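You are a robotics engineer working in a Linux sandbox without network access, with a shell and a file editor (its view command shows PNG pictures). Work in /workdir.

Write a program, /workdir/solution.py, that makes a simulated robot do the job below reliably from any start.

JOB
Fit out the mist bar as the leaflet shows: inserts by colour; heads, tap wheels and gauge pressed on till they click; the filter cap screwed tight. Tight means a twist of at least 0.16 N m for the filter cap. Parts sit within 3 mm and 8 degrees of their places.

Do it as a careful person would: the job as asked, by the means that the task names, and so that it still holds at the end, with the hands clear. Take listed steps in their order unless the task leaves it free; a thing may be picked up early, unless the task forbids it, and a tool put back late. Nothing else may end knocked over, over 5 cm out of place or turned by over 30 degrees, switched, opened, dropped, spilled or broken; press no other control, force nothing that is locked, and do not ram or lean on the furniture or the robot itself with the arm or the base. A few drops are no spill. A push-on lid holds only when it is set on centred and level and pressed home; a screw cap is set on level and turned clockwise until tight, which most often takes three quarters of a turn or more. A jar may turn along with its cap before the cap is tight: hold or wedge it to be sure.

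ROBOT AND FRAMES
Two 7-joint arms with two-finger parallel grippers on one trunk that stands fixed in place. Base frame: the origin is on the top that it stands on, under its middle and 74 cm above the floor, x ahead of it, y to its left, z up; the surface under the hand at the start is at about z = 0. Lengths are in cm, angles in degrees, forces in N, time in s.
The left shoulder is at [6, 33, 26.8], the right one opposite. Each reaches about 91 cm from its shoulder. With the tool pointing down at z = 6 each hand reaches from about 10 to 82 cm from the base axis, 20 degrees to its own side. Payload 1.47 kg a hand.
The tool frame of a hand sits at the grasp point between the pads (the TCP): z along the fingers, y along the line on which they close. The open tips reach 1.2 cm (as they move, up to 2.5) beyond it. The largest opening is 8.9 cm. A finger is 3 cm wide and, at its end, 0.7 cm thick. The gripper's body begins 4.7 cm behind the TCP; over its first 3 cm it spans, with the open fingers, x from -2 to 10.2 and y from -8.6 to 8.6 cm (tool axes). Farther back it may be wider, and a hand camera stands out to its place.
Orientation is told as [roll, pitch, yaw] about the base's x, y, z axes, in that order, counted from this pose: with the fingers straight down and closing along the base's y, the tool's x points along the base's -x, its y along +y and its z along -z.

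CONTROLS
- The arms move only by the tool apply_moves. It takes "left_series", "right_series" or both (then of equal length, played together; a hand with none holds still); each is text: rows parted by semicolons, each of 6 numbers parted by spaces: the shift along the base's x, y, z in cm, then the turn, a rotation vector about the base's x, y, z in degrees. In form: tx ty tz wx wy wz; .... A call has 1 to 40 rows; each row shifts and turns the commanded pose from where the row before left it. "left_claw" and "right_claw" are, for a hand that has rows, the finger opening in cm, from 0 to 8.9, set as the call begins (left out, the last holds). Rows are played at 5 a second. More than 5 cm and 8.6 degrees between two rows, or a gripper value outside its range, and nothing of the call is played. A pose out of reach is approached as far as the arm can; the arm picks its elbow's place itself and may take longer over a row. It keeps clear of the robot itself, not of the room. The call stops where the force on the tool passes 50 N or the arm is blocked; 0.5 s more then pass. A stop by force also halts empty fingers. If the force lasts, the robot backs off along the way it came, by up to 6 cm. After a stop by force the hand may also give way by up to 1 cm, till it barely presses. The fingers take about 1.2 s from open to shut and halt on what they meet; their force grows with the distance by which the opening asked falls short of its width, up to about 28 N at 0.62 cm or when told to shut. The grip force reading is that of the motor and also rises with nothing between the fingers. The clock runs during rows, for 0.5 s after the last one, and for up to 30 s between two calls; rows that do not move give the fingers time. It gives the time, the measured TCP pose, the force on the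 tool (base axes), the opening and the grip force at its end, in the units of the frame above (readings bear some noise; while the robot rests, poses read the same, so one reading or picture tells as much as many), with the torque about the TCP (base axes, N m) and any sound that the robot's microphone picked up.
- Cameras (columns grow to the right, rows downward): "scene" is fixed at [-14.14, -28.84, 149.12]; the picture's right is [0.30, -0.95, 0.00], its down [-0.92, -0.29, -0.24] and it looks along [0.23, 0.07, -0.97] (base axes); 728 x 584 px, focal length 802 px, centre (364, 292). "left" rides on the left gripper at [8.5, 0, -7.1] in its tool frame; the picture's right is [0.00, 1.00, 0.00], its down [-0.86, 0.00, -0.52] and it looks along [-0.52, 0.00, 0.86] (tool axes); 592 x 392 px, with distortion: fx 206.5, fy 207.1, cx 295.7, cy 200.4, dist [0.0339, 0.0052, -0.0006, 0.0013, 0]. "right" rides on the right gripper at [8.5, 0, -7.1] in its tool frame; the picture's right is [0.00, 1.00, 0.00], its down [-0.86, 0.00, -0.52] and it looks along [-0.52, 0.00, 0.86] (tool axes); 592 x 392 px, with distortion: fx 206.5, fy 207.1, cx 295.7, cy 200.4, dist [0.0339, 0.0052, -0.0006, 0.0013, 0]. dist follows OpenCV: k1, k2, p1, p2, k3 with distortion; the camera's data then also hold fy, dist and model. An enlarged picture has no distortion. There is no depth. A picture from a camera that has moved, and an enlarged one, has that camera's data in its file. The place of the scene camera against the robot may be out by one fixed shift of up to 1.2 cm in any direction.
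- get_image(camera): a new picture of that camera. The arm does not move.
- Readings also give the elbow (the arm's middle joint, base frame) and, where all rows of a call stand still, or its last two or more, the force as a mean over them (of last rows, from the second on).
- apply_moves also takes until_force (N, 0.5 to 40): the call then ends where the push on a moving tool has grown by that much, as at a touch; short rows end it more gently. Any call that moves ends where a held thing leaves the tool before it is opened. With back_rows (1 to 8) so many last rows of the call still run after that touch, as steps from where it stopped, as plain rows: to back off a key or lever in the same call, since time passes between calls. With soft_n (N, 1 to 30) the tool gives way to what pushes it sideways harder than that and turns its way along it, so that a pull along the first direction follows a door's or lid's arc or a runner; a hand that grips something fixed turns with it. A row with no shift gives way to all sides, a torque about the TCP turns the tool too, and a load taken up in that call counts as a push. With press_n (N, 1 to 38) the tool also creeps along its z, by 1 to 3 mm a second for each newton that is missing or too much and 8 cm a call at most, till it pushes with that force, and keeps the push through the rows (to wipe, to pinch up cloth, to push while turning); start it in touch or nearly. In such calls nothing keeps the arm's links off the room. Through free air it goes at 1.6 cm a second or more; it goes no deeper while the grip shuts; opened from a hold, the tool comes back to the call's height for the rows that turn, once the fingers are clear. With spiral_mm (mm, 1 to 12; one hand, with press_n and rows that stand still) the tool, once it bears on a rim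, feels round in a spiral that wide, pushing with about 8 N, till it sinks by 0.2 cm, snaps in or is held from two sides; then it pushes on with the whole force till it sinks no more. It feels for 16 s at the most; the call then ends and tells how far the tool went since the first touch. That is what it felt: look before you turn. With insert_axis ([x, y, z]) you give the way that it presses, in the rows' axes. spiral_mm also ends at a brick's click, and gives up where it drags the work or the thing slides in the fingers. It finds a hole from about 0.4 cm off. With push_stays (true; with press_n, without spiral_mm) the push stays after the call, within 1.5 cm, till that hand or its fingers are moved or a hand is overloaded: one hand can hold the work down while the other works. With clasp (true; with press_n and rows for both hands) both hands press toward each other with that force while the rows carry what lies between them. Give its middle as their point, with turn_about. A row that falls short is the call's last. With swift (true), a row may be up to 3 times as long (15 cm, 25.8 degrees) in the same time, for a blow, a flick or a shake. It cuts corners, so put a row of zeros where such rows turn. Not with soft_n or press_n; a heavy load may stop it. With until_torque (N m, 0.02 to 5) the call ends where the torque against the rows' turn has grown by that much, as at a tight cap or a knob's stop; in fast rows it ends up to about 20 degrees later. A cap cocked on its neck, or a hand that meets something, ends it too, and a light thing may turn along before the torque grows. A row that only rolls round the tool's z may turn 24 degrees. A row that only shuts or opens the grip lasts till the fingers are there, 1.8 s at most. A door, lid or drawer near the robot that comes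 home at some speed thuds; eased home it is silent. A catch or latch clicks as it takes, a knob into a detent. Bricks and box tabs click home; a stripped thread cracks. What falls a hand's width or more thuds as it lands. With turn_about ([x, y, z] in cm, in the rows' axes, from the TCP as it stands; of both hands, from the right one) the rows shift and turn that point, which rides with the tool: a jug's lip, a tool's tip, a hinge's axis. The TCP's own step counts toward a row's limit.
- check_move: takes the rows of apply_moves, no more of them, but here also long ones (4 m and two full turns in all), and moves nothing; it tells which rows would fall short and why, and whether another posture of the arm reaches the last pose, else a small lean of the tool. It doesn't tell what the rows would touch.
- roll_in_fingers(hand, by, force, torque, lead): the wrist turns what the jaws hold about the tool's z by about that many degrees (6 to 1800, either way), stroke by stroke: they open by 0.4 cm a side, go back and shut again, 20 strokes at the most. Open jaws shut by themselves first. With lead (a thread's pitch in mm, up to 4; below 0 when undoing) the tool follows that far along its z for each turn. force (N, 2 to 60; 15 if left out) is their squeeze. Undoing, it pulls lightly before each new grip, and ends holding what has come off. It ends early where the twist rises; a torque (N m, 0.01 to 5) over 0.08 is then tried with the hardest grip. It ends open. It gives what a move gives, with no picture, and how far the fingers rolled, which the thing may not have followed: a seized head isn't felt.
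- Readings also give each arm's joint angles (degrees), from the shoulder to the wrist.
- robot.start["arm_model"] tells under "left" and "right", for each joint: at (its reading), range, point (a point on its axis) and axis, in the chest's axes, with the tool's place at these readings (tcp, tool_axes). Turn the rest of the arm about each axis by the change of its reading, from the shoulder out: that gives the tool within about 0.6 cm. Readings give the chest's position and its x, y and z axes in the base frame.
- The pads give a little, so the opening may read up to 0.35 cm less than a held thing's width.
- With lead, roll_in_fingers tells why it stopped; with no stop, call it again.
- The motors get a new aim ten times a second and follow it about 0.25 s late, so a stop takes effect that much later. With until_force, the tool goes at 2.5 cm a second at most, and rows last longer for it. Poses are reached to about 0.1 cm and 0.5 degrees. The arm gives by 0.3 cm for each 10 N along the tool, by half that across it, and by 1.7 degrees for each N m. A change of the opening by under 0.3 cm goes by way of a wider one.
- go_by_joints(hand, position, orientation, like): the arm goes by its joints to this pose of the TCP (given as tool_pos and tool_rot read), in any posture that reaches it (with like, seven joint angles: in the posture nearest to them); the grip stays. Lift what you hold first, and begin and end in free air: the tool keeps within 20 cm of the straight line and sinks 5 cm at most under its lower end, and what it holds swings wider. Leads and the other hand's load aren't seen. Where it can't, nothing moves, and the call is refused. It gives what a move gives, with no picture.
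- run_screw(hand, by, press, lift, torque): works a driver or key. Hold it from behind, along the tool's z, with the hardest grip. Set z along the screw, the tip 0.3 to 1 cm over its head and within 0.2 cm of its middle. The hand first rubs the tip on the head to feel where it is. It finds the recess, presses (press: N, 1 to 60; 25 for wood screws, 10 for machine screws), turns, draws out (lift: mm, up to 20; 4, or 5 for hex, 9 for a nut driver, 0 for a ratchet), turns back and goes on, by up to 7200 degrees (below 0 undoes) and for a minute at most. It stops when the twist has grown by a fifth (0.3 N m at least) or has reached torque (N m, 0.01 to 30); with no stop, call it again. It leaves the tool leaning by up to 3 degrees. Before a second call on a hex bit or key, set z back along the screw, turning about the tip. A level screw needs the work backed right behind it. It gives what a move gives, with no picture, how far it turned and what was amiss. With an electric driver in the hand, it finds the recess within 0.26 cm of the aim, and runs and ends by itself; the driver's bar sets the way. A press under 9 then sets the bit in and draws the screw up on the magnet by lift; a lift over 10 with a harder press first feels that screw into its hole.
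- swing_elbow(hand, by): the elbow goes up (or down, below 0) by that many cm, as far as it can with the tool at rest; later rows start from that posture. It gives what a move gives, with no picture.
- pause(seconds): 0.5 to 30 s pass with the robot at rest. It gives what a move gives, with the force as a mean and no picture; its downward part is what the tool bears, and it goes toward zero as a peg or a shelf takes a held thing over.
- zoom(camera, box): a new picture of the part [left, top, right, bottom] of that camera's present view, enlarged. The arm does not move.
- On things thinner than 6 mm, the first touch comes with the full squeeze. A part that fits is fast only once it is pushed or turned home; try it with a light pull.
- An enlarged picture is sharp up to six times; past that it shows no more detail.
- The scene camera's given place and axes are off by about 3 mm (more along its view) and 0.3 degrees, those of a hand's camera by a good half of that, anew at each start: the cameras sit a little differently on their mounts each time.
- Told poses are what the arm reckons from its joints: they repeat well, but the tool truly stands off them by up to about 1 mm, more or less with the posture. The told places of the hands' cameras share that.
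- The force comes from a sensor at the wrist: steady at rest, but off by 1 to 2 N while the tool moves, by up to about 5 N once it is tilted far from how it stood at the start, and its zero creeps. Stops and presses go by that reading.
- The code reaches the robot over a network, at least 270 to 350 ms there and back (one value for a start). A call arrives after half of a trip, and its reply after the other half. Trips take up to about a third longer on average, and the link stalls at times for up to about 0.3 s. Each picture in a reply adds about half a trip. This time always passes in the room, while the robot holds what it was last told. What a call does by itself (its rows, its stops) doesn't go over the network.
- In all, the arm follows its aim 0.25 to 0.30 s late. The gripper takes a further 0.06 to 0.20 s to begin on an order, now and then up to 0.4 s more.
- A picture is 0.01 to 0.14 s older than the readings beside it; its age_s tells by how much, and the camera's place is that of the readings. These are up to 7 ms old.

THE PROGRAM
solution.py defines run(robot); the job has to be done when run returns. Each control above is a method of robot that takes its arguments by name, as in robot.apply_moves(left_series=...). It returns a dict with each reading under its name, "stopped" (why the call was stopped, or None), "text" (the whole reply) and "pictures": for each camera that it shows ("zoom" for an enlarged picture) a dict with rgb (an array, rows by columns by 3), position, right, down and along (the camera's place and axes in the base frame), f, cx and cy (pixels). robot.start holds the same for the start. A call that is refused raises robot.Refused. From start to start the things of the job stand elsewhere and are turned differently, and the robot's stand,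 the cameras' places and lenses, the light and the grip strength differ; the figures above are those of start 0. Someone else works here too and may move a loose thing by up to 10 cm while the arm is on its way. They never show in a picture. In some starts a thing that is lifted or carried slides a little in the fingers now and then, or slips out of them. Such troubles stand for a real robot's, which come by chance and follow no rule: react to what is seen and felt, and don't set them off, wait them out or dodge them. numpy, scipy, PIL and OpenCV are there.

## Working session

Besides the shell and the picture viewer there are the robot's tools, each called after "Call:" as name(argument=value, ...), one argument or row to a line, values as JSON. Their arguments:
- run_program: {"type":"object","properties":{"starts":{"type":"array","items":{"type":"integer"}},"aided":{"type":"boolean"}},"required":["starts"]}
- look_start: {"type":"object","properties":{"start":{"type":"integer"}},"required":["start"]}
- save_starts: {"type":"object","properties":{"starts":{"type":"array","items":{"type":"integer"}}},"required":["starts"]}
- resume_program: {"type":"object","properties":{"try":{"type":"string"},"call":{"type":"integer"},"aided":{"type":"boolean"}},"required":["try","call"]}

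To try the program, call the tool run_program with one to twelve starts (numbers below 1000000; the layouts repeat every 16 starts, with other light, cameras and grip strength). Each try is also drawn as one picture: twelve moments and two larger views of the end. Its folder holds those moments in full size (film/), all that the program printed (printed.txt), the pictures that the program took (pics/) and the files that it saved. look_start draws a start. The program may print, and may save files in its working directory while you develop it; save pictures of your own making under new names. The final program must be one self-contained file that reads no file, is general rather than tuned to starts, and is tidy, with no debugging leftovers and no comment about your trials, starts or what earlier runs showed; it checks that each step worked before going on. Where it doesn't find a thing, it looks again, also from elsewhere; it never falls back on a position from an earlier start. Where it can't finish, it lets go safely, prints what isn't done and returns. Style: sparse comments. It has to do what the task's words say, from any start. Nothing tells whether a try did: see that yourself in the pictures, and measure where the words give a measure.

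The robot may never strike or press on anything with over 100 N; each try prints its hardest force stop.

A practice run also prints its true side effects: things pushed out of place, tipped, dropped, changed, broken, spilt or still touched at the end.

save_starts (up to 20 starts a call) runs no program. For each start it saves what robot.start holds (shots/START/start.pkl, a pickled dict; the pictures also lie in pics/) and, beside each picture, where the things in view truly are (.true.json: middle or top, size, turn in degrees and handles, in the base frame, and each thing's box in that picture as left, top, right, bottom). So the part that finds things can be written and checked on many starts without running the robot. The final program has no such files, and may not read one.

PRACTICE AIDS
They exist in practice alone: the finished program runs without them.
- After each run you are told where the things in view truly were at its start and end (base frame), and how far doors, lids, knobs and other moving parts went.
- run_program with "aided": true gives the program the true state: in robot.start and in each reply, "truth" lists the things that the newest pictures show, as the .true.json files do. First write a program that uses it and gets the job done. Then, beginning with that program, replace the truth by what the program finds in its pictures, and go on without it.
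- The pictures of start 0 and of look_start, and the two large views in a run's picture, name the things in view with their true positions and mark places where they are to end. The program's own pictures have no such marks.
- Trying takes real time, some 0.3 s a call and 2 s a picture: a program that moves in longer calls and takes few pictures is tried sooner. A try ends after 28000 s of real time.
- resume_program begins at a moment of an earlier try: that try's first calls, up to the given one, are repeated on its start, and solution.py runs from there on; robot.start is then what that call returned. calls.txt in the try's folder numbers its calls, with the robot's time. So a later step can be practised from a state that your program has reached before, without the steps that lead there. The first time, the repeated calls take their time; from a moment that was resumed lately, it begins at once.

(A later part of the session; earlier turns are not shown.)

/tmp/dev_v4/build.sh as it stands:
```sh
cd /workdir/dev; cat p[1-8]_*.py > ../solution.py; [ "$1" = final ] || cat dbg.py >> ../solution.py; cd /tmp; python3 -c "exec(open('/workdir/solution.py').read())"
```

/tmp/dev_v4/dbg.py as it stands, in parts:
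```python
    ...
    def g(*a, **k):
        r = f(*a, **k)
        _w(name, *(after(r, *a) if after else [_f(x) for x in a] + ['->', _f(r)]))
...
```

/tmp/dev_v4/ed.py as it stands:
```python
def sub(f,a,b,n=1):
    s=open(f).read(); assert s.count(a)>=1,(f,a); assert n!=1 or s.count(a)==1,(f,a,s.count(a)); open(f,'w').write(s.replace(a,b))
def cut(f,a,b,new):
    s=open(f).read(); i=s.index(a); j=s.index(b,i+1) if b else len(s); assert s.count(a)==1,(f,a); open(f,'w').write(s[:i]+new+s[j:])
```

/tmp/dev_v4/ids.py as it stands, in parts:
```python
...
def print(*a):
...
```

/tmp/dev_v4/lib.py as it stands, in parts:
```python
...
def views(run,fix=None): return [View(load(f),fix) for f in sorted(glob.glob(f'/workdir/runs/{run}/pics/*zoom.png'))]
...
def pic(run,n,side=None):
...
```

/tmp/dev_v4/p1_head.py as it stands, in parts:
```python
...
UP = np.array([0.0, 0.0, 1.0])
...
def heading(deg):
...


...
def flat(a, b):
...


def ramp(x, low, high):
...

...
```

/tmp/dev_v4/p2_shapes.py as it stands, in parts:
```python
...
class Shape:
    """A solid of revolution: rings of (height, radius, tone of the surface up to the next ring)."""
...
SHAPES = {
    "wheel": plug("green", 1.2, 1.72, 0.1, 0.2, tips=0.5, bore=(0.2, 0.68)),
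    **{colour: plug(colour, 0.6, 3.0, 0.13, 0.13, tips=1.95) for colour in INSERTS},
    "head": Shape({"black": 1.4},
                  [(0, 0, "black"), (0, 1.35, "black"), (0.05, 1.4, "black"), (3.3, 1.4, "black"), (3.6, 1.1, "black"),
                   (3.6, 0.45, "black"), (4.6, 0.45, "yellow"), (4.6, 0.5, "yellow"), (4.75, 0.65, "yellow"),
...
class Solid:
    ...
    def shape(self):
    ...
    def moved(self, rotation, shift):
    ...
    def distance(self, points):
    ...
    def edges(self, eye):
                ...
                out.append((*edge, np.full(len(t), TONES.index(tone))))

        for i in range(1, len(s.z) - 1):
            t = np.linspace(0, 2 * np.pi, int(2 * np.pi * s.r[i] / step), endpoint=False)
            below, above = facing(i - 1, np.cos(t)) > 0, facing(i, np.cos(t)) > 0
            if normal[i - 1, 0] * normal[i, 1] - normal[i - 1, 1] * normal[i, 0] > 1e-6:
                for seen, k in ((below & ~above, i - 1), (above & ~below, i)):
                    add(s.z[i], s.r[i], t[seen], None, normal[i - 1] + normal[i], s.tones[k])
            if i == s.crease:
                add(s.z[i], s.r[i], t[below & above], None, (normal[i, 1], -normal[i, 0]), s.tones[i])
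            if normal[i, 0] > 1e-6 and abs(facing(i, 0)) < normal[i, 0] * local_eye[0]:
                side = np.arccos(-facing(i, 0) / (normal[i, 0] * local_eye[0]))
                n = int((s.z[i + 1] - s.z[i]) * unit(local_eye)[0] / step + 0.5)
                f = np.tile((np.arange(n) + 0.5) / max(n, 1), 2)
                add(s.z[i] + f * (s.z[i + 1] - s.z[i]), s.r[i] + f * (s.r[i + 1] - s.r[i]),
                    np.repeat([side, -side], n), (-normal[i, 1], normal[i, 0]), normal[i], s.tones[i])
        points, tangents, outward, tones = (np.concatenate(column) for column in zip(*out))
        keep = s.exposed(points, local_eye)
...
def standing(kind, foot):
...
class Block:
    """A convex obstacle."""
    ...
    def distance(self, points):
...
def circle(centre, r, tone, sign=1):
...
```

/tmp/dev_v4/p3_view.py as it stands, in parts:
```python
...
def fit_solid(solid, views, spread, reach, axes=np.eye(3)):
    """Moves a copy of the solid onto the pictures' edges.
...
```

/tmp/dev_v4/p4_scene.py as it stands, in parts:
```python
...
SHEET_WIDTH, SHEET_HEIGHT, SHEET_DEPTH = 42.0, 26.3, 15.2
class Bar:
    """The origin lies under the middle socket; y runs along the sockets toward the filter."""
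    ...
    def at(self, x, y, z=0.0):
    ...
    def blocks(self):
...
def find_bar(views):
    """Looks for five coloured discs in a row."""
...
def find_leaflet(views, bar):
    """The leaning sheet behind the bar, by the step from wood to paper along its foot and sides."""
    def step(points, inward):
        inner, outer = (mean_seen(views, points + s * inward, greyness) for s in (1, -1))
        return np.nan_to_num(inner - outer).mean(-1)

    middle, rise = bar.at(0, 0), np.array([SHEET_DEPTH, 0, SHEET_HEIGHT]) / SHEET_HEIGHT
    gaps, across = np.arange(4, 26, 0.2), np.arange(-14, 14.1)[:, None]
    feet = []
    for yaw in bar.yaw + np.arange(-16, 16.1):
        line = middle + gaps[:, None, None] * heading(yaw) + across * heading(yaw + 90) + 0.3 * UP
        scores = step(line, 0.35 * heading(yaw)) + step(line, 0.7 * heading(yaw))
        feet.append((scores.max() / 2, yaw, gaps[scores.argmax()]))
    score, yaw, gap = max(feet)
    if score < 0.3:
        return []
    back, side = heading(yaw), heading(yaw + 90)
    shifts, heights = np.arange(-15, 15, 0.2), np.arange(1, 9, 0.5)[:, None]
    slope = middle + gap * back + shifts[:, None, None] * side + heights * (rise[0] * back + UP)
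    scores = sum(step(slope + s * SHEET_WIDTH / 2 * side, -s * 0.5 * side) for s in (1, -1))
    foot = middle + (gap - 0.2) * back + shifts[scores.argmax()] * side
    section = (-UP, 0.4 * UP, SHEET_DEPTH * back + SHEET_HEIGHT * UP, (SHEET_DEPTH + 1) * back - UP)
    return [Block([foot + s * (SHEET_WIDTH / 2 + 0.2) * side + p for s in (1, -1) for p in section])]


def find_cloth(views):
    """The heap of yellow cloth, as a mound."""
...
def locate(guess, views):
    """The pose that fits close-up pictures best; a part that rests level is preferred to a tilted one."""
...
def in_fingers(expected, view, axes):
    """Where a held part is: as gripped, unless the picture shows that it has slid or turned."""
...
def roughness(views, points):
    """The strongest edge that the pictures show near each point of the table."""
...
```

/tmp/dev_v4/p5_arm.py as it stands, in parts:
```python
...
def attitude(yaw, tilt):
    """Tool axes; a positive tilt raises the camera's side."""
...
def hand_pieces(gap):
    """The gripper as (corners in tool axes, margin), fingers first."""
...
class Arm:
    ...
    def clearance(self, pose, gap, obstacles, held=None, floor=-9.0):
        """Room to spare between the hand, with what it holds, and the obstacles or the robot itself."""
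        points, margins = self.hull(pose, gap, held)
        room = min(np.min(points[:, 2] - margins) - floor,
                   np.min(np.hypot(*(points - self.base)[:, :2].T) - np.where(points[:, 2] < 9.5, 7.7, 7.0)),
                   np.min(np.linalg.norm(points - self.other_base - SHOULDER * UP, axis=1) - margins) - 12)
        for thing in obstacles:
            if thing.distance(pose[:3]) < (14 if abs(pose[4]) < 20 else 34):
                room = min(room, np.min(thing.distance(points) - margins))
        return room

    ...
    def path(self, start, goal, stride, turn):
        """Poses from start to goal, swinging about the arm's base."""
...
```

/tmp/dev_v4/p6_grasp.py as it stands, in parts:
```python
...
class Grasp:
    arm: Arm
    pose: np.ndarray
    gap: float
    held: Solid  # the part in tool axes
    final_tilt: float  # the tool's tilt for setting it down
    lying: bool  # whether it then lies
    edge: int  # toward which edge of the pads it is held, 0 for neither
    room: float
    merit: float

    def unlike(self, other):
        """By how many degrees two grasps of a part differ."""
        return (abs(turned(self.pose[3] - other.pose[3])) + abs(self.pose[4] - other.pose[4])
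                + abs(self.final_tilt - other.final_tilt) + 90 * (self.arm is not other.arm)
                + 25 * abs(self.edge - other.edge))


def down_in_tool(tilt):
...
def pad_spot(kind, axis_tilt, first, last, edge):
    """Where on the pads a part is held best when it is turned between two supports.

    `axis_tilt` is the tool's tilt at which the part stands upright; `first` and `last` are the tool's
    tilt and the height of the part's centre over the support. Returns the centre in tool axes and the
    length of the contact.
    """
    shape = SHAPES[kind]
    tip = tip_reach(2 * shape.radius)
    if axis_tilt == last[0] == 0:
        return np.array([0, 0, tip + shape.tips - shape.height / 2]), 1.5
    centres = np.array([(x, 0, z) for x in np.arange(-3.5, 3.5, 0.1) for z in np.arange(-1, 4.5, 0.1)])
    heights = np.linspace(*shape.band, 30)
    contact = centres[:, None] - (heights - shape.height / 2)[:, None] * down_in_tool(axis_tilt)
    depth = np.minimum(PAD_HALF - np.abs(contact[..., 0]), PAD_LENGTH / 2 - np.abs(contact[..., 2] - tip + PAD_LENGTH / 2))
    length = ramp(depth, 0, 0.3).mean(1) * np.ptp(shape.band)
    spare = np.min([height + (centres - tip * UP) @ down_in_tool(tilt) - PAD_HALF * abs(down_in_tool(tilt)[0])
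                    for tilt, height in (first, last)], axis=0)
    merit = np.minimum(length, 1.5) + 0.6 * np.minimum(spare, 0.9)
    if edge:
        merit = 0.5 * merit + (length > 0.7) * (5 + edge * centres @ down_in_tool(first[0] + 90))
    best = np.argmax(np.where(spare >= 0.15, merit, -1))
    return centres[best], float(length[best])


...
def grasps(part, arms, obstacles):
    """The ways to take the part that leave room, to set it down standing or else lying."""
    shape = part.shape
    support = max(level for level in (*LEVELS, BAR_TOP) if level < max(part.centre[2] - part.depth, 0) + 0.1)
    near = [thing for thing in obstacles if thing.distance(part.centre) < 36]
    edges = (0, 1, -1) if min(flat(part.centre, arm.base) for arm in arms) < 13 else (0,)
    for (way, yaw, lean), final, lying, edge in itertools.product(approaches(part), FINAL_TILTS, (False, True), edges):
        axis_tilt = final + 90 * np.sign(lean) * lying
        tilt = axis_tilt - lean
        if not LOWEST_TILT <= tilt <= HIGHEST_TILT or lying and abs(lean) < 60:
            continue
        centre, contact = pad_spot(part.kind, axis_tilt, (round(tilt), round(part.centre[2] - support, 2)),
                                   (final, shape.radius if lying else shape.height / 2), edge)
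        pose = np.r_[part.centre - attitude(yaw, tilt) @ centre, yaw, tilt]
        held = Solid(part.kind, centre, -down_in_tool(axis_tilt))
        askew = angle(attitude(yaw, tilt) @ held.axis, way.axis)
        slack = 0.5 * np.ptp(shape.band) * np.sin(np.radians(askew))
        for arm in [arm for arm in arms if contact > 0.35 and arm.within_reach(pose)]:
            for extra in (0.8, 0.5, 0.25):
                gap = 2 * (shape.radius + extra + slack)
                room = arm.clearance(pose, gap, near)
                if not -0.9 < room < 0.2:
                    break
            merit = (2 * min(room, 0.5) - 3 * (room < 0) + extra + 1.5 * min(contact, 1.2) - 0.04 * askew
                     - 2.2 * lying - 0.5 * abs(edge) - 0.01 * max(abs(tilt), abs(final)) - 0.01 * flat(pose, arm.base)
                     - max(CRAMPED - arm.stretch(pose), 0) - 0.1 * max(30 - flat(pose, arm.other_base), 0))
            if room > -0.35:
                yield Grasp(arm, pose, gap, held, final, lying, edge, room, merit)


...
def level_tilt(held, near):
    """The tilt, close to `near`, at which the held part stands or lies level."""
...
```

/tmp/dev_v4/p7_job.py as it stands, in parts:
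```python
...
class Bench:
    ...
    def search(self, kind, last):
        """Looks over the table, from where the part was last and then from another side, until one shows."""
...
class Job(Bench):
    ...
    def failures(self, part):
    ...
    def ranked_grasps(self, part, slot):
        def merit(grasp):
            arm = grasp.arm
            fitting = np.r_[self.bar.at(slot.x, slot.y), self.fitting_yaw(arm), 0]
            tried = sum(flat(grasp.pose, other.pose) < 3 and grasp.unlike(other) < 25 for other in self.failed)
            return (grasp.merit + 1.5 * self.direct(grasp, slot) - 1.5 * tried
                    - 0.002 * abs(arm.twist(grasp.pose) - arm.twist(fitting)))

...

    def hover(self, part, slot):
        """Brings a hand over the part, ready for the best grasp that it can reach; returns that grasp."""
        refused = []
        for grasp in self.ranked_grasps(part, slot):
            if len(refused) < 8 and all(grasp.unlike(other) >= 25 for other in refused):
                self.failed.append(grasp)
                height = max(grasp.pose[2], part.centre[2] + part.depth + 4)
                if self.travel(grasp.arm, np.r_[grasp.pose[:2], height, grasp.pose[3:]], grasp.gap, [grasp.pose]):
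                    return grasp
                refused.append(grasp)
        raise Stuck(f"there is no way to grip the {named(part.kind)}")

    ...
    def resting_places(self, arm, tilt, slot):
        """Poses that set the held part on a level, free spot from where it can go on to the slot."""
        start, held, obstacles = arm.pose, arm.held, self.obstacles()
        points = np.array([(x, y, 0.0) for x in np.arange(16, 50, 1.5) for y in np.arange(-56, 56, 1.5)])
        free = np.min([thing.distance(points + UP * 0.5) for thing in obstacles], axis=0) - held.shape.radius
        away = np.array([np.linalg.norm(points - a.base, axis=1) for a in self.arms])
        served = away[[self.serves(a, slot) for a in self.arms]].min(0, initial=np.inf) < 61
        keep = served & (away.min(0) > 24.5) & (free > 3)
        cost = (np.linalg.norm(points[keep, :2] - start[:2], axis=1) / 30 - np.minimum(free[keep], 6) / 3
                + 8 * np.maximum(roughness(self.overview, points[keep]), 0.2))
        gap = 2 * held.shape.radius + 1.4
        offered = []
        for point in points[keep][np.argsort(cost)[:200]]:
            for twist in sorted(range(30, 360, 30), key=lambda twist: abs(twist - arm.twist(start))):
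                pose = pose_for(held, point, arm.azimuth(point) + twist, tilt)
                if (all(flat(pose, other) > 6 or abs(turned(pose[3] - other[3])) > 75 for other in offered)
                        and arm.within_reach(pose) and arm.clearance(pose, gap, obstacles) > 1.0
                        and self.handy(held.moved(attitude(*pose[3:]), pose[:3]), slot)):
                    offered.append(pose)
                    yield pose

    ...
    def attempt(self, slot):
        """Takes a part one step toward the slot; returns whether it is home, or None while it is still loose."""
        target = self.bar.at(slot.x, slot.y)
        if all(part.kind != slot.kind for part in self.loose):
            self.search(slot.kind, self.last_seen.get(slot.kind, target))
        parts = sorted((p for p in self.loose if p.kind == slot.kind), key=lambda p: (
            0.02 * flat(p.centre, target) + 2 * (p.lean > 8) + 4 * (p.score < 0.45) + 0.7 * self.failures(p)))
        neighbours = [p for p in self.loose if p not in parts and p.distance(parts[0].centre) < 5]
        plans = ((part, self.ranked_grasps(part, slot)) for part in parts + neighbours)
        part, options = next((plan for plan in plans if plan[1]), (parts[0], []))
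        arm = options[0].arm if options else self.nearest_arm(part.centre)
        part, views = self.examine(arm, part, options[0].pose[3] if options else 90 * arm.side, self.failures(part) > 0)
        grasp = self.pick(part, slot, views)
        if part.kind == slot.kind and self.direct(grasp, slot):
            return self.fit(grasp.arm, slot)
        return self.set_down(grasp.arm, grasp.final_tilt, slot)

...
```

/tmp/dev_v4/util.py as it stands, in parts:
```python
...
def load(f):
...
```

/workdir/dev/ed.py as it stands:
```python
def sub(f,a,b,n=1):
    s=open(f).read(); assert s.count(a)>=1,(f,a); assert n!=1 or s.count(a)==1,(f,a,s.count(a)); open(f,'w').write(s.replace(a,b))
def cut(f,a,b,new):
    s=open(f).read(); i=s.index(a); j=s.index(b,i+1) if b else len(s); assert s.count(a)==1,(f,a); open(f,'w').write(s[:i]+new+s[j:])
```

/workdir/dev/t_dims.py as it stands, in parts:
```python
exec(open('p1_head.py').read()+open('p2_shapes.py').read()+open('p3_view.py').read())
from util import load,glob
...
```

View /tmp/m.png

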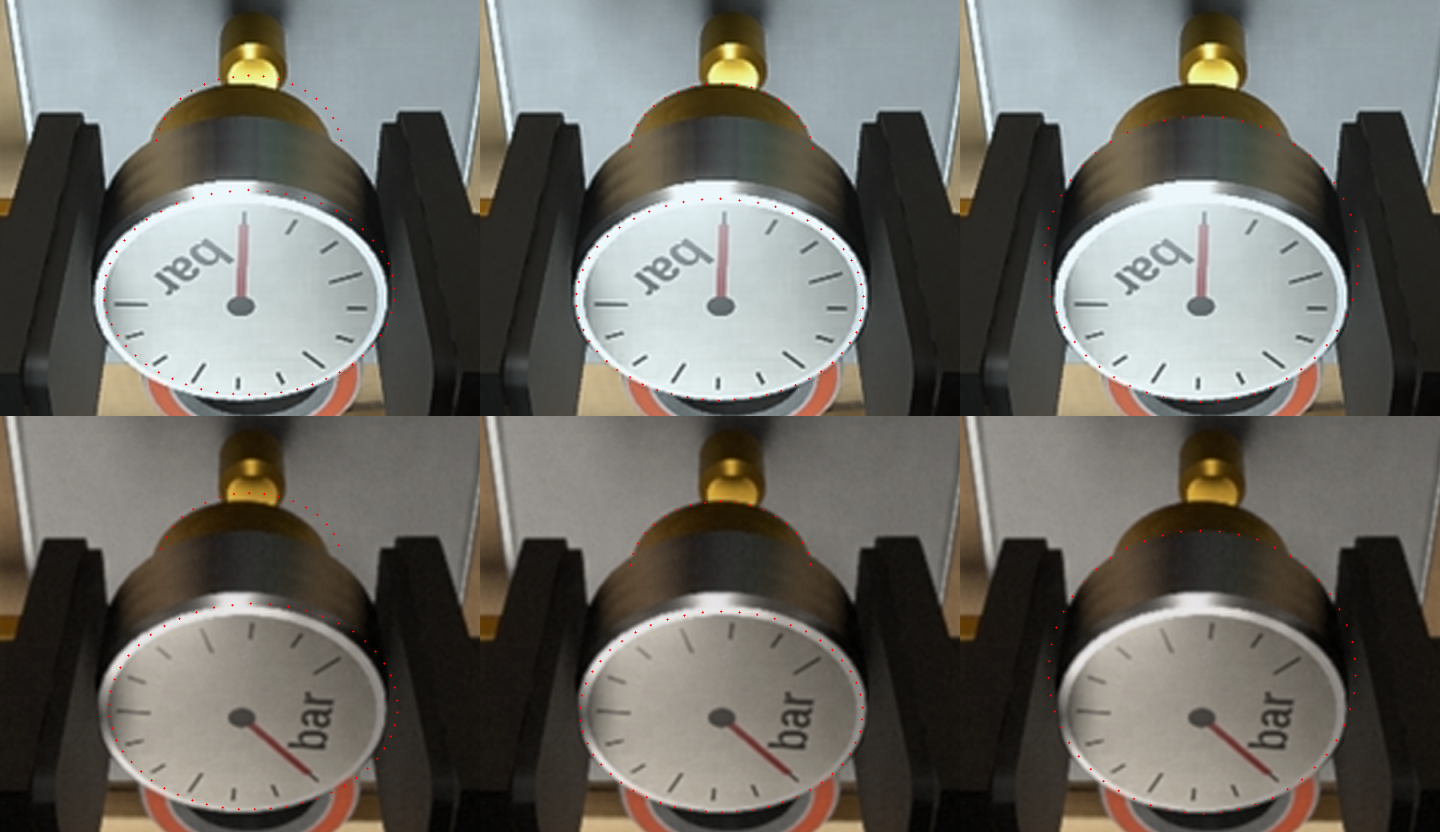

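```bash
cd /workdir/dev && cat > t_gv.py <<'E'
from lib import *
import re
def G(rings,crease): return Shape({"white": 1.8, "grey": 1.0, "yellow": 1.0},[(0, 0, "yellow"), (0, 1.3, "yellow"), (1.4, 1.3, "grey"), (1.4, 1.8, "grey")]+rings,(1.45, 2.55), tips=1.1, crease=crease)
V={'old':SHAPES['gauge'],
 'ch4':G([(2.55,1.8,"white"),(2.7,1.68,"white"),(2.7,0,None)],4),
 'ch4b':G([(2.6,1.8,"white"),(2.7,1.7,"white"),(2.7,0,None)],4),
 'sharp':G([(2.62,1.8,"grey"),(2.66,1.77,"white"),(2.66,0,None)],5)}
held=[];loose=[]
for run in sorted(os.path.basename(p) for p in glob.glob('/workdir/runs/01[69]_*')):
    L=open(f'/workdir/runs/{run}/log.txt').read().split('\n')
    k=0;k2=0
    for i,l in enumerate(L[:900]):
        if l.startswith('in_fingers <gauge') and L[i-1].startswith('fit_bar') and k<1:
            j=max(j for j in range(i) if ' pic' in L[j]); n=int(re.search(r'#(\d+)',L[j])[1])
            m=re.search(r'[LR] \[(.*?)\].*?g([\d.]+)',L[j-1]); held.append((run,n,np.array(m[1].split(),float),float(m[2]))); k+=1
        if l.startswith('locate <gauge') and ' pic' in L[i-1] and k2<2:
            n=int(re.search(r'#(\d+)',L[i-1])[1]); m=re.search(r'-> <gauge \[(.*?)\] l(\S+)',l)
            if float(m[2])<1: loose.append((run,n,np.array(m[1].split(),float))); k2+=1
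print(list(V))
for run,n,pose,gap in held:
    R=attitude(*pose[3:]); v=pic(run,n); v.hand=[Block(pose[:3]+c@R.T) for c,_ in hand_pieces(gap)[:6]]
    o=run
    for k,s in V.items():
        SHAPES['gauge']=s
        e=Solid('gauge',np.array([0,0,2.19]),-UP).moved(R,pose[:3])
        f=fit_solid(e,[v],[0.1,0.2,0.03,0.1,0.1,0.1],0.3,R); h=f.moved(R.T,-pose[:3]@R); t=in_fingers(e,v,R).moved(R.T,-pose[:3]@R)
        o+=f" | {h.centre[0]:5.2f} s{f.score:.2f} t{level_tilt(t,0):3.0f}"
    print(o)
S=[]
for run,n,c in loose:
    v=pic(run,n); r=[]
    for k,s in V.items():
        SHAPES['gauge']=s; f=locate(Solid('gauge',c),[v]); r.append((f.score,f.lean,flat(f.centre,c)))
    S.append(r)
S=np.array(S); print(len(S),S.mean(0).round(2),S[...,0].min(0),S[...,1].max(0))
E
python3 t_gv.py
```

```text
['old', 'ch4', 'ch4b', 'sharp']
016_start11 | -0.05 s0.80 t  0 | -0.06 s0.93 t  0 | -0.04 s0.91 t  0 | -0.05 s0.78 t -0
016_start13 | -0.00 s0.83 t  0 | -0.01 s0.98 t -0 |  0.00 s0.98 t  0 |  0.01 s0.71 t  2
016_start17 |  0.02 s0.96 t -0 |  0.03 s0.68 t 14 |  0.03 s0.66 t 15 |  0.05 s0.91 t -0
016_start21 | -0.18 s0.66 t  2 | -0.17 s0.92 t  0 | -0.17 s0.74 t  0 | -0.16 s0.75 t 17
016_start23 | -0.01 s0.67 t  1 | -0.00 s0.85 t  0 |  0.01 s0.80 t  0 |  0.00 s0.76 t -0
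016_start24 | -0.06 s0.77 t -0 | -0.04 s0.85 t  0 | -0.05 s0.65 t 17 | -0.05 s0.87 t -0
016_start26 | -0.09 s0.70 t  1 | -0.09 s0.96 t  0 | -0.07 s0.94 t  0 | -0.07 s0.70 t 16
016_start30 | -0.03 s0.70 t  1 | -0.03 s0.94 t  0 | -0.01 s0.96 t  0 | -0.02 s0.71 t  2
016_start9 |  0.03 s0.81 t -0 |  0.05 s0.94 t  0 |  0.05 s0.79 t  0 |  0.05 s0.78 t -0
019_start32 | -0.12 s0.67 t 17 | -0.11 s0.92 t  0 | -0.10 s0.92 t  0 | -0.10 s0.73 t  2
019_start34 |  0.10 s0.92 t  0 |  0.08 s0.94 t -0 |  0.10 s0.94 t  0 |  0.11 s0.68 t 16
019_start35 | -0.15 s0.75 t  0 | -0.16 s0.92 t -0 | -0.15 s0.92 t  0 | -0.14 s0.67 t 16
019_start38 |  0.03 s0.90 t  0 |  0.00 s0.94 t -0 |  0.02 s0.94 t  0 |  0.02 s0.65 t 17
019_start40 | -0.03 s0.61 t 18 | -0.11 s0.91 t  0 | -0.08 s0.77 t  0 | -0.11 s0.81 t -0
019_start44 | -0.11 s0.77 t -0 | -0.10 s0.83 t  0 | -0.10 s0.71 t 17 | -0.09 s0.84 t -0
019_start46 | -0.05 s0.78 t  0 | -0.06 s0.90 t  0 | -0.05 s0.92 t  0 | -0.04 s0.66 t  2
019_start47 | -0.02 s0.84 t  0 | -0.04 s0.87 t -0 | -0.02 s0.91 t  0 | -0.02 s0.65 t 17
34 [[0.89 0.06 0.07]
 [0.89 2.1  0.13]
 [0.89 2.37 0.13]
 [0.84 2.24 0.29]] [0.61971831 0.66197183 0.69311222 0.37336033] [ 1.66237189 22.36310585 25.40693976 26.81387734]
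```

```bash
cd /workdir/dev && python3 - <<'E'
from ed import *
sub('p2_shapes.py','            if i == s.crease:\n','            if i == s.crease and np.linalg.norm(local_eye) > 15:  # from closer, it shows as a band\n')
E
sed -i "s/^V={'old':SHAPES\['gauge'\],/V={'old':SHAPES['gauge']}; _={/" t_gv.py; python3 t_gv.py
```

```text
['old']
016_start11 | -0.06 s1.00 t -0
016_start13 | -0.01 s1.00 t -0
016_start17 |  0.03 s1.00 t -0
016_start21 | -0.18 s0.92 t  0
016_start23 | -0.01 s0.94 t  0
016_start24 | -0.06 s0.91 t  0
016_start26 | -0.09 s1.00 t -0
016_start30 | -0.04 s0.94 t -0
016_start9 |  0.04 s0.94 t -0
019_start32 | -0.12 s0.94 t  0
019_start34 |  0.08 s0.94 t -0
019_start35 | -0.16 s0.94 t  0
019_start38 | -0.00 s0.94 t -0
019_start40 | -0.11 s0.94 t  0
019_start44 | -0.10 s0.92 t  0
019_start46 | -0.06 s0.89 t  0
019_start47 | -0.04 s0.91 t -0
34 [[0.9  0.06 0.07]] [0.66153846] [1.66237189]
```

```bash
cd /workdir/dev && python3 - <<'E'
from ed import *
sub('p4_scene.py','(SHEET_DEPTH + 1) * back - UP)','(SHEET_DEPTH + 5) * back - UP)')
sub('p5_arm.py','np.where(points[:, 2] < 9.5, 7.7, 7.0)','np.where(points[:, 2] < 9.5, 8.0, 7.0)')
sub('p6_grasp.py','    edge: int  # toward which edge of the pads it is held, 0 for neither\n','    edge: int  # how far out toward an edge of the pads it is held, from -2 to 2\n')
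sub('p6_grasp.py','(length > 0.7) * (5 + edge * centres @ down_in_tool(first[0] + 90))','(length > 1 - 0.3 * abs(edge)) * (9 + edge * centres @ down_in_tool(first[0] + 90))')
sub('p6_grasp.py','edges = (0, 1, -1) if min(flat(part.centre, arm.base) for arm in arms) < 13 else (0,)','edges = range(-2, 3) if min(flat(part.centre, arm.base) for arm in arms) < 15 else (0,)')
sub('p6_grasp.py','(2 * min(room, 0.5) - 3 * (room < 0) + extra','(2 * min(room, 0.5) - (room < 0.2) - 2 * (room < 0) + extra')
sub('p7_job.py','''            tried = sum(flat(grasp.pose, other.pose) < 3 and grasp.unlike(other) < 25 for other in self.failed)
''','''            tried = sum(ramp(grasp.unlike(other), 30, 0) for other in self.failed if flat(grasp.pose, other.pose) < 3)
''')
sub('p7_job.py','''    def hover(self, part, slot):''','''    def in_the_way(self, part):
        """The loose parts that stand where a hand would best be to take this one."""
        best = sorted(grasps(part, self.arms, self.fixtures), key=lambda grasp: -grasp.merit)[:6]
        return [other for grasp in best for other in self.loose
                if other is not part and grasp.arm.clearance(grasp.pose, grasp.gap, [other]) < min(grasp.room, 0.2)]

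    def choose(self, slot):
        """The part to take next with its grasps: one for the slot, or else one that hinders it."""
        target = self.bar.at(slot.x, slot.y)
        if all(part.kind != slot.kind for part in self.loose):
            self.search(slot.kind, self.last_seen.get(slot.kind, target))
        parts = sorted((p for p in self.loose if p.kind == slot.kind), key=lambda p: (
            0.02 * flat(p.centre, target) + 2 * (p.lean > 8) + 4 * (p.score < 0.45) + 0.7 * self.failures(p)))
        hindering = (other for other in self.in_the_way(parts[0]) if self.failures(other) < 4)
        for part in [*hindering, *parts] if self.failures(parts[0]) >= 4 else [*parts, *hindering]:
            options = self.ranked_grasps(part, slot)
            if options:
                return part, options
        return parts[0], []

    def hover(self, part, slot):''')
cut('p7_job.py','''        target = self.bar.at(slot.x, slot.y)
        if all(part.kind != slot.kind for part in self.loose):
            self.search(slot.kind, self.last_seen.get(slot.kind, target))
        parts = sorted((p for p in self.loose if p.kind == slot.kind), key=lambda p: (
            0.02 * flat(p.centre, target) + 2 * (p.lean > 8) + 4 * (p.score < 0.45) + 0.7 * self.failures(p)))
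        neighbours''','''        arm = options[0].arm if options''','''        part, options = self.choose(slot)
''')
E
cat ed.py; grep -n "def attempt" -A14 p7_job.py; grep -n "def choose" -A18 p7_job.py
```

```text
def sub(f,a,b,n=1):
    s=open(f).read(); assert s.count(a)>=1,(f,a); assert n!=1 or s.count(a)==1,(f,a,s.count(a)); open(f,'w').write(s.replace(a,b))
def cut(f,a,b,new):
    s=open(f).read(); i=s.index(a); j=s.index(b,i+1) if b else len(s); assert s.count(a)==1,(f,a); open(f,'w').write(s[:i]+new+s[j:])
453:    def attempt(self, slot):
454-        """Takes a part one step toward the slot; returns whether it is home, or None while it is still loose."""
455-        part, options = self.choose(slot)
456-        arm = options[0].arm if options else self.nearest_arm(part.centre)
457-        part, views = self.examine(arm, part, options[0].pose[3] if options else 90 * arm.side, self.failures(part) > 0)
458-        grasp = self.pick(part, slot, views)
459-        if part.kind == slot.kind and self.direct(grasp, slot):
460-            return self.fit(grasp.arm, slot)
461-        return self.set_down(grasp.arm, grasp.final_tilt, slot)
462-
463-    def empty_hands(self, slot):
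464-        for arm in self.arms:
465-            if arm.holding():
466-                self.set_down(arm, level_tilt(arm.held, arm.pose[4]), slot)
467-            elif arm.held:
238:    def choose(self, slot):
239-        """The part to take next with its grasps: one for the slot, or else one that hinders it."""
240-        target = self.bar.at(slot.x, slot.y)
241-        if all(part.kind != slot.kind for part in self.loose):
242-            self.search(slot.kind, self.last_seen.get(slot.kind, target))
243-        parts = sorted((p for p in self.loose if p.kind == slot.kind), key=lambda p: (
244-            0.02 * flat(p.centre, target) + 2 * (p.lean > 8) + 4 * (p.score < 0.45) + 0.7 * self.failures(p)))
245-        hindering = (other for other in self.in_the_way(parts[0]) if self.failures(other) < 4)
246-        for part in [*hindering, *parts] if self.failures(parts[0]) >= 4 else [*parts, *hindering]:
247-            options = self.ranked_grasps(part, slot)
248-            if options:
249-                return part, options
250-        return parts[0], []
251-
252-    def hover(self, part, slot):
253-        """Brings a hand over the part, ready for the best grasp that it can reach; returns that grasp."""
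254-        refused = []
255-        for grasp in self.ranked_grasps(part, slot):
256-            if len(refused) < 8 and all(grasp.unlike(other) >= 25 for other in refused):
```

```bash
cd /workdir/dev && python3 - <<'E'
from ed import *
sub('p7_job.py','hindering = (other for other in self.in_the_way(parts[0]) if self.failures(other) < 4)','hindering = [other for other in self.in_the_way(parts[0]) if self.failures(other) < 4]')
sub('p7_job.py','for part in [*hindering, *parts] if self.failures(parts[0]) >= 4 else [*parts, *hindering]:','for part in hindering + parts if self.failures(parts[0]) >= 4 else parts + hindering:')
sub('p7_job.py','''        keep = served & (away.min(0) > 24.5) & (free > 3)
        cost = (np.linalg.norm(points[keep, :2] - start[:2], axis=1) / 30 - np.minimum(free[keep], 6) / 3
                + 8 * np.maximum(roughness(self.overview, points[keep]), 0.2))
''','''        carry = np.linalg.norm(points[:, :2] - start[:2], axis=1)
        keep = served & (away.min(0) > 24.5) & (free > 3) & (carry >= (0 if held.kind == slot.kind else 15))
        cost = (carry[keep] / 30 - np.minimum(free[keep], 6) / 3
                + 8 * np.maximum(roughness(self.overview, points[keep]), 0.2))
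''')
E
sh build.sh; cat mock.py; cat mockall.sh; cat mkworld.py; ls worlds
```

```text
import sys,pickle,os,time,copy
os.chdir('/tmp'); exec(open('/workdir/solution.py').read())
k=int(sys.argv[1]); SLIP=float(sys.argv[2]) if len(sys.argv)>2 else 0; rng=np.random.default_rng(int(sys.argv[3]) if len(sys.argv)>3 else 0)
_log=open(f'/tmp/mock{k}.txt','w')
Wd=pickle.load(open(f'/workdir/dev/worlds/{k}.pkl','rb')); BAR=Bar(*Wd['bar']); W=[Solid(*p,1.0) for p in Wd['parts']]; DONE=[]
class Mock:
    class Refused(Exception): pass
    def __init__(s):
        s.start=pickle.load(open(f'/workdir/shots/{k}/start.pkl','rb')); s.st={a:b for a,b in s.start.items() if a!='pictures'}; s.pics=0
        s.A={n:Arm(s,n) for n in ('left','right')}; s.held={n:None for n in s.A}
        for n,a in s.A.items(): a.state=s.st
        s.wound={n:a.pose[3] for n,a in s.A.items()}
    def put(s,n,p,R):
        a=s.A[n]; s.st[n+'_tool_pos']=list(p); s.st[n+'_tool_rot']=list(Rotation.from_matrix(R@TOOL_DOWN).as_euler('xyz',degrees=True))
        s.wound[n]+=turned(bearing(R[:,1])-90-s.wound[n]); tw=s.wound[n]-a.azimuth(p)
        if not 0<tw<360: print('TWIST',tw)
        s.st[n+'_elbow']=list(a.base+50*UP); s.st[n+'_joint angles']=[0]*6+[(tw-180)*a.side]
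        if s.held[n]:
            w,h=s.held[n]; c=h.moved(R,p); w.centre,w.axis=c.centre,c.axis
    def drop(s,n,far=0):
        w,_=s.held[n]; s.held[n]=None
        on=BAR.blocks()[1].distance(w.centre*[1,1,0])<0
        if on and not far: DONE.append(w); return
        if far:
            while True:
                c=w.centre+rng.normal(0,far,3); far+=.3
                if all(b.distance(c*[1,1,0])>3 for b in BAR.blocks()+find_leaflet()+find_cloth()) and all(flat(c,q.centre)>4 for q in W if q is not w): break
            w.centre=c; w.axis=[UP,heading(rng.uniform(0,360)),-UP if w.kind in ('wheel','cap','gauge') else UP][rng.integers(3)]
        w.axis=UP*np.sign(w.axis[2]) if abs(w.axis[2])>.7 else heading(bearing(w.axis)); w.centre[2]=w.depth
        if w.kind in INSERTS+('screen',) and w.axis[2]<0: w.axis=-w.axis
    def apply_moves(s,**o):
        n='left' if 'left_series' in o else 'right'; a=s.A[n]; rows=np.array([r.split() for r in o[n+'_series'].split(';')],float); text=''; stop=None
        f=3 if o.get('swift') else 1
        assert len(rows)<=40 and np.linalg.norm(rows[:,:3],axis=1).max()<=5*f and all(np.linalg.norm(r[3:])<=(8.6*f if r[:5].any() else 24*f) for r in rows),rows
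        if n+'_claw' in o:
            g=o[n+'_claw']
            if s.held[n] and g>a.gap: s.drop(n)
            elif g<a.gap and not s.held[n]:
                for w in W:
                    if w.distance(a.position+a.rotation[:,2]*1.8)<1.0 and g<2*w.shape.radius<a.gap: s.held[n]=(w,w.moved(a.rotation.T,-a.position@a.rotation)); g=2*w.shape.radius-.1; DONE[:]=[d for d in DONE if d is not w]; break
            s.st[n+'_finger_gap']=g
        for r in rows:
            s.st['clock']+=max(.2,np.linalg.norm(r[:3])/2.5 if 'until_force' in o else 0)
            s.put(n,a.position+r[:3],spin(np.radians(r[3:]))@a.rotation)
            if s.held[n]:
                w=s.held[n][0]; on=BAR.blocks()[1].distance(w.centre*[1,1,0])<0; fl=(5.3 if w.kind=='cap' else 3) if on else 0
                if r[2]<-.01 and w.centre[2]-w.depth<fl:
                    s.put(n,a.position+UP*(fl-w.centre[2]+w.depth),a.rotation); stop='touch'; text='heard: snap'*int(on and w.kind in ('wheel','head','gauge')); break
                if o.get('swift') and rng.random()<SLIP: print('SLIP',w.kind); s.drop(n,2); s.st[n+'_finger_gap']=0; stop='left the tool'; break
            elif 'until_force' in o and a.gap<.3 and r[2]<0:
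                tops=[w.centre[2]+w.depth for w in DONE if flat(w.centre,a.position)<1]
                if tops and a.position[2]-2.44<max(tops): s.put(n,a.position+UP*(max(tops)+2.44-a.position[2]),a.rotation); stop='touch'; break
            if o.get('swift'):
                c=a.clearance(a.pose,a.gap,[w for w in W if not s.held[n] or w is not s.held[n][0]]+BAR.blocks()+find_leaflet()+find_cloth())
                if c<-.15: print('NEAR',n,a.pose.round(1),round(c,2))
        s.st['clock']=round(s.st['clock']+.9,1)
        return dict(copy.deepcopy(s.st),stopped=stop,text=text)
    def roll_in_fingers(s,hand,**o):
        a=s.A[hand]
        if s.held[hand]: s.put(hand,a.position-UP*.7,a.rotation); s.drop(hand)
        s.st[hand+'_finger_gap']=7.2; s.st['clock']+=30
        return dict(copy.deepcopy(s.st),stopped=None,text='stopped: the twist at the wrist rose to the torque asked for')
    def go_by_joints(s,**o): return dict(copy.deepcopy(s.st),stopped=None,text='')
    def check_move(s,**o): return dict(text='')
    def zoom(s,camera,box):
        a=s.A[camera]; ax=a.mount_axes@a.rotation.T; z=592/(box[2]-box[0]); s.pics+=1; s.st['clock']+=.5
        return dict(pictures=dict(zoom=dict(rgb=np.zeros((392,592,3),'u1'),f=a.lens.f[0]*z,cx=(a.lens.c[0]-box[0])*z,cy=(a.lens.c[1]-box[1])*z,position=a.position+a.rotation@a.mount,right=ax[0],down=ax[1],along=ax[2])))
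def cp(w,score=.9): return Solid(w.kind,w.centre.copy(),w.axis.copy(),score)
def sees(v,w): return v.inside(v.project(w.centre),10)
find_bar=lambda v:BAR; fit_bar=lambda *a,**k:(BAR,1.0)
_L=[Block(c) for c in Wd['leaf']]; _C=[Block(c) for c in Wd['cloth']]
find_leaflet=lambda *a:_L; find_cloth=lambda *a:_C
def find_parts(views,*a): return [cp(w) for w in W if w not in DONE and w.centre[2]<4 and any(sees(v,w) for v in views)]
def match(s,views,span): return cp(s,-1 if not sees(views[0],s) else float(any(w.kind==s.kind and flat(w.centre,s.centre)<1 for w in W)))
locate=lambda s,v:fit_solid(s,v)
def fit_solid(s,views,*a,**k):
    w=min((w for w in W if w.kind==s.kind),key=lambda w:np.linalg.norm(w.centre-s.centre))
    return cp(w) if np.linalg.norm(w.centre-s.centre)<1.2 else cp(s,0.1)
hollowness=lambda s,v,h:None if h==0 else 0; roughness=lambda v,p:np.zeros(len(p))
if os.path.exists('/workdir/dev/mock_extra.py'): exec(open('/workdir/dev/mock_extra.py').read())
t0=time.time(); m=Mock(); run(m)
print(f'layout {k}: fitted {len(DONE)} calls {_n[0]} pics {m.pics} clock {m.st["clock"]:.0f} cpu {time.time()-t0:.0f}')
cd /workdir/dev; ls worlds | sed 's/.pkl//' | sort -n | xargs -P2 -I{} sh -c "python3 mock.py {} $1 $2 2>&1 | uniq | tail -${N:-6} > /tmp/mock_out{}.txt"; for k in $(ls worlds | sed 's/.pkl//' | sort -n); do cat /tmp/mock_out$k.txt; done
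from t_job import *
for run in sys.argv[1:]:
    k=int(run.split('start')[1])%16; A,V,bar,F=scene(run); P=find_parts(V,SHAPES)
    W=sum([[resting(p,next(v for v in V if v.inside(v.project(p.centre),20))) for p in P if p.kind==kd][:n] for kd,n in KIT.items()],[])
    pickle.dump(dict(bar=(bar.origin,bar.yaw,bar.colours),leaf=[b.corners for b in find_leaflet(V,bar)],cloth=[b.corners for b in find_cloth(V)],parts=[(p.kind,p.centre,p.axis) for p in W]),open(f'worlds/{k}.pkl','wb'))
0.pkl
1.pkl
2.pkl
3.pkl
4.pkl
5.pkl
6.pkl
7.pkl
```

```bash
cd /workdir/dev && cat > mkworld2.py <<'E'
from lib import *
import pickle,re
KIT=dict(wheel=5,red=2,blue=2,yellow=1,head=5,gauge=1,screen=1,cap=1)
for run in ('019_start40','016_start9','016_start26','016_start11','019_start44','016_start13','019_start46','019_start47'):
    k=int(run.split('start')[1])%16; V=views(run)[:8]; bar=find_bar(V)
    l=[l for l in open(f'/workdir/runs/{run}/log.txt') if l.startswith('survey')][0]
    P=[Solid(m[1],np.array(m[2].split(),float),UP.copy() if float(m[3])<45 else heading(float(m[4]))) for m in re.finditer(r'<(\w+) \[([^\]]*)\] l(\S+) h(\S+) s',l)]
    if k==12: P.append(standing('screen',np.array([65.6,28.7,0])))
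    W=sum([[p for p in P if p.kind==kd][:n] for kd,n in KIT.items()],[])
    for p in W: p.centre[2]=p.depth+0.9*(p.centre[2]-p.depth>.5)
    print(k,len(W),bar.colours)
    pickle.dump(dict(bar=(bar.origin,bar.yaw,bar.colours),leaf=[b.corners for b in find_leaflet(V,bar)],cloth=[b.corners for b in find_cloth(V)],parts=[(p.kind,p.centre,p.axis) for p in W]),open(f'worlds/{k}.pkl','wb'))
E
python3 mkworld2.py; ls ../shots; cat > t_ws.py <<'E'
from lib import *
import pickle
import matplotlib; matplotlib.use('Agg')
E
cat > t_ws.py <<'E'
from lib import *
import pickle
im=np.full((800,1300,3),255,'u1'); col=dict(wheel=(0,160,0),red=(0,0,255),blue=(255,0,0),yellow=(0,200,220),head=(0,0,0),gauge=(200,0,200),screen=(160,160,160),cap=(100,60,0))
px=lambda x,y:(int(650-9*y),int(760-9*x))
D=[]
for k in range(16):
    Wd=pickle.load(open(f'worlds/{k}.pkl','rb')); bar=Bar(*Wd['bar']); W=[Solid(*p) for p in Wd['parts']]; y0=bar.origin[1]
    gap=lambda B,p: min(b.distance(p.centre*[1,1,0]+.5*UP) for b in B)-p.shape.radius
    print(k,bar.origin.round(1),round(bar.yaw),'bar %.1f leaf %.1f cloth %.1f base %.1f parts %.1f'%(min(gap(bar.blocks(),p) for p in W),min(gap([Block(c) for c in Wd['leaf']],p) for p in W),min(gap([Block(c) for c in Wd['cloth']],p) for p in W),min(flat(p.centre,[6,s*33])-p.shape.radius for p in W for s in(1,-1)),min(flat(p.centre,q.centre)-p.shape.radius-q.shape.radius for p in W for q in W if p is not q)), 'lying',[(p.kind,p.centre[:2].round().tolist()) for p in W if p.lean>45])
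    for p in W: cv2.circle(im,px(p.centre[0],p.centre[1]-y0),int(9*p.shape.radius),col[p.kind],-1 if p.lean<45 else 2)
    for c in Wd['leaf']+Wd['cloth']+[bar.blocks()[0].corners]: cv2.polylines(im,[cv2.convexHull(np.array([px(q[0],q[1]-y0) for q in c]))],True,(200,200,200))
cv2.imwrite('/tmp/m.png',im)
E
python3 t_ws.py
```

```text
8 18 ['red', 'blue', 'yellow', 'blue', 'red']
9 18 ['red', 'blue', 'yellow', 'blue', 'red']
10 18 ['red', 'blue', 'yellow', 'blue', 'red']
11 18 ['red', 'blue', 'yellow', 'blue', 'red']
12 18 ['red', 'blue', 'yellow', 'blue', 'red']
13 18 ['red', 'blue', 'yellow', 'blue', 'red']
14 18 ['red', 'blue', 'yellow', 'blue', 'red']
15 17 ['red', 'blue', 'yellow', 'blue', 'red']
0
1
10
11
12
13
14
15
2
3
4
5
6
7
8
9
0 [ 39.8 -14.5   0. ] -7 bar 4.6 leaf 3.6 cloth 6.0 base 8.4 parts 3.1 lying [('head', [20.0, -39.0]), ('head', [57.0, -50.0])]
1 [40.8 13.9  0. ] 3 bar 2.3 leaf 6.0 cloth 3.6 base 11.1 parts 3.2 lying [('yellow', [24.0, 1.0])]
2 [44.3  3.1  0. ] -1 bar 2.1 leaf 4.2 cloth 3.0 base 10.5 parts 3.4 lying []
3 [41.4 -0.3  0. ] 0 bar 1.4 leaf 2.2 cloth -0.1 base 11.0 parts 3.1 lying [('head', [28.0, -39.0])]
4 [43.  14.6  0. ] 4 bar 4.1 leaf 4.4 cloth 1.8 base 14.2 parts 4.5 lying [('wheel', [25.0, 64.0]), ('head', [53.0, -12.0])]
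5 [ 44.3 -14.    0. ] 5 bar 3.8 leaf 4.0 cloth 0.5 base 10.2 parts 2.7 lying []
6 [ 41.4 -15.3   0. ] 0 bar 2.7 leaf 2.2 cloth 4.9 base 11.0 parts 1.9 lying [('wheel', [38.0, 38.0])]
7 [44.1 -0.6  0. ] -4 bar 5.1 leaf 5.9 cloth 4.5 base 9.7 parts 3.5 lying []
8 [43.1 -4.7  0. ] 1 bar 3.0 leaf 10.9 cloth 0.8 base 8.4 parts 3.0 lying []
9 [42.7 -4.7  0. ] -5 bar 2.9 leaf 11.5 cloth 8.6 base 10.6 parts 2.6 lying []
10 [38.  -9.2  0. ] 1 bar 1.8 leaf 3.3 cloth -0.3 base 12.5 parts 3.2 lying []
11 [41.6  4.5  0. ] 0 bar 1.7 leaf 3.2 cloth 6.1 base 10.4 parts 3.2 lying [('red', [21.0, -19.0]), ('head', [53.0, -28.0])]
12 [41.   4.6  0. ] 4 bar 3.0 leaf 2.9 cloth 7.4 base 9.6 parts 3.3 lying []
13 [43.5  5.1  0. ] -5 bar 2.6 leaf 7.1 cloth 2.0 base 10.7 parts 2.9 lying [('wheel', [52.0, 38.0]), ('head', [55.0, -24.0])]
14 [44.  -9.8  0. ] 4 bar 2.7 leaf 3.6 cloth 9.9 base 8.1 parts 1.7 lying [('head', [53.0, -41.0]), ('head', [54.0, -36.0])]
15 [ 40.3 -16.    0. ] 6 bar 4.2 leaf 8.0 cloth 4.3 base 11.5 parts 2.5 lying [('head', [54.0, -46.0]), ('gauge', [38.0, 34.0])]
```

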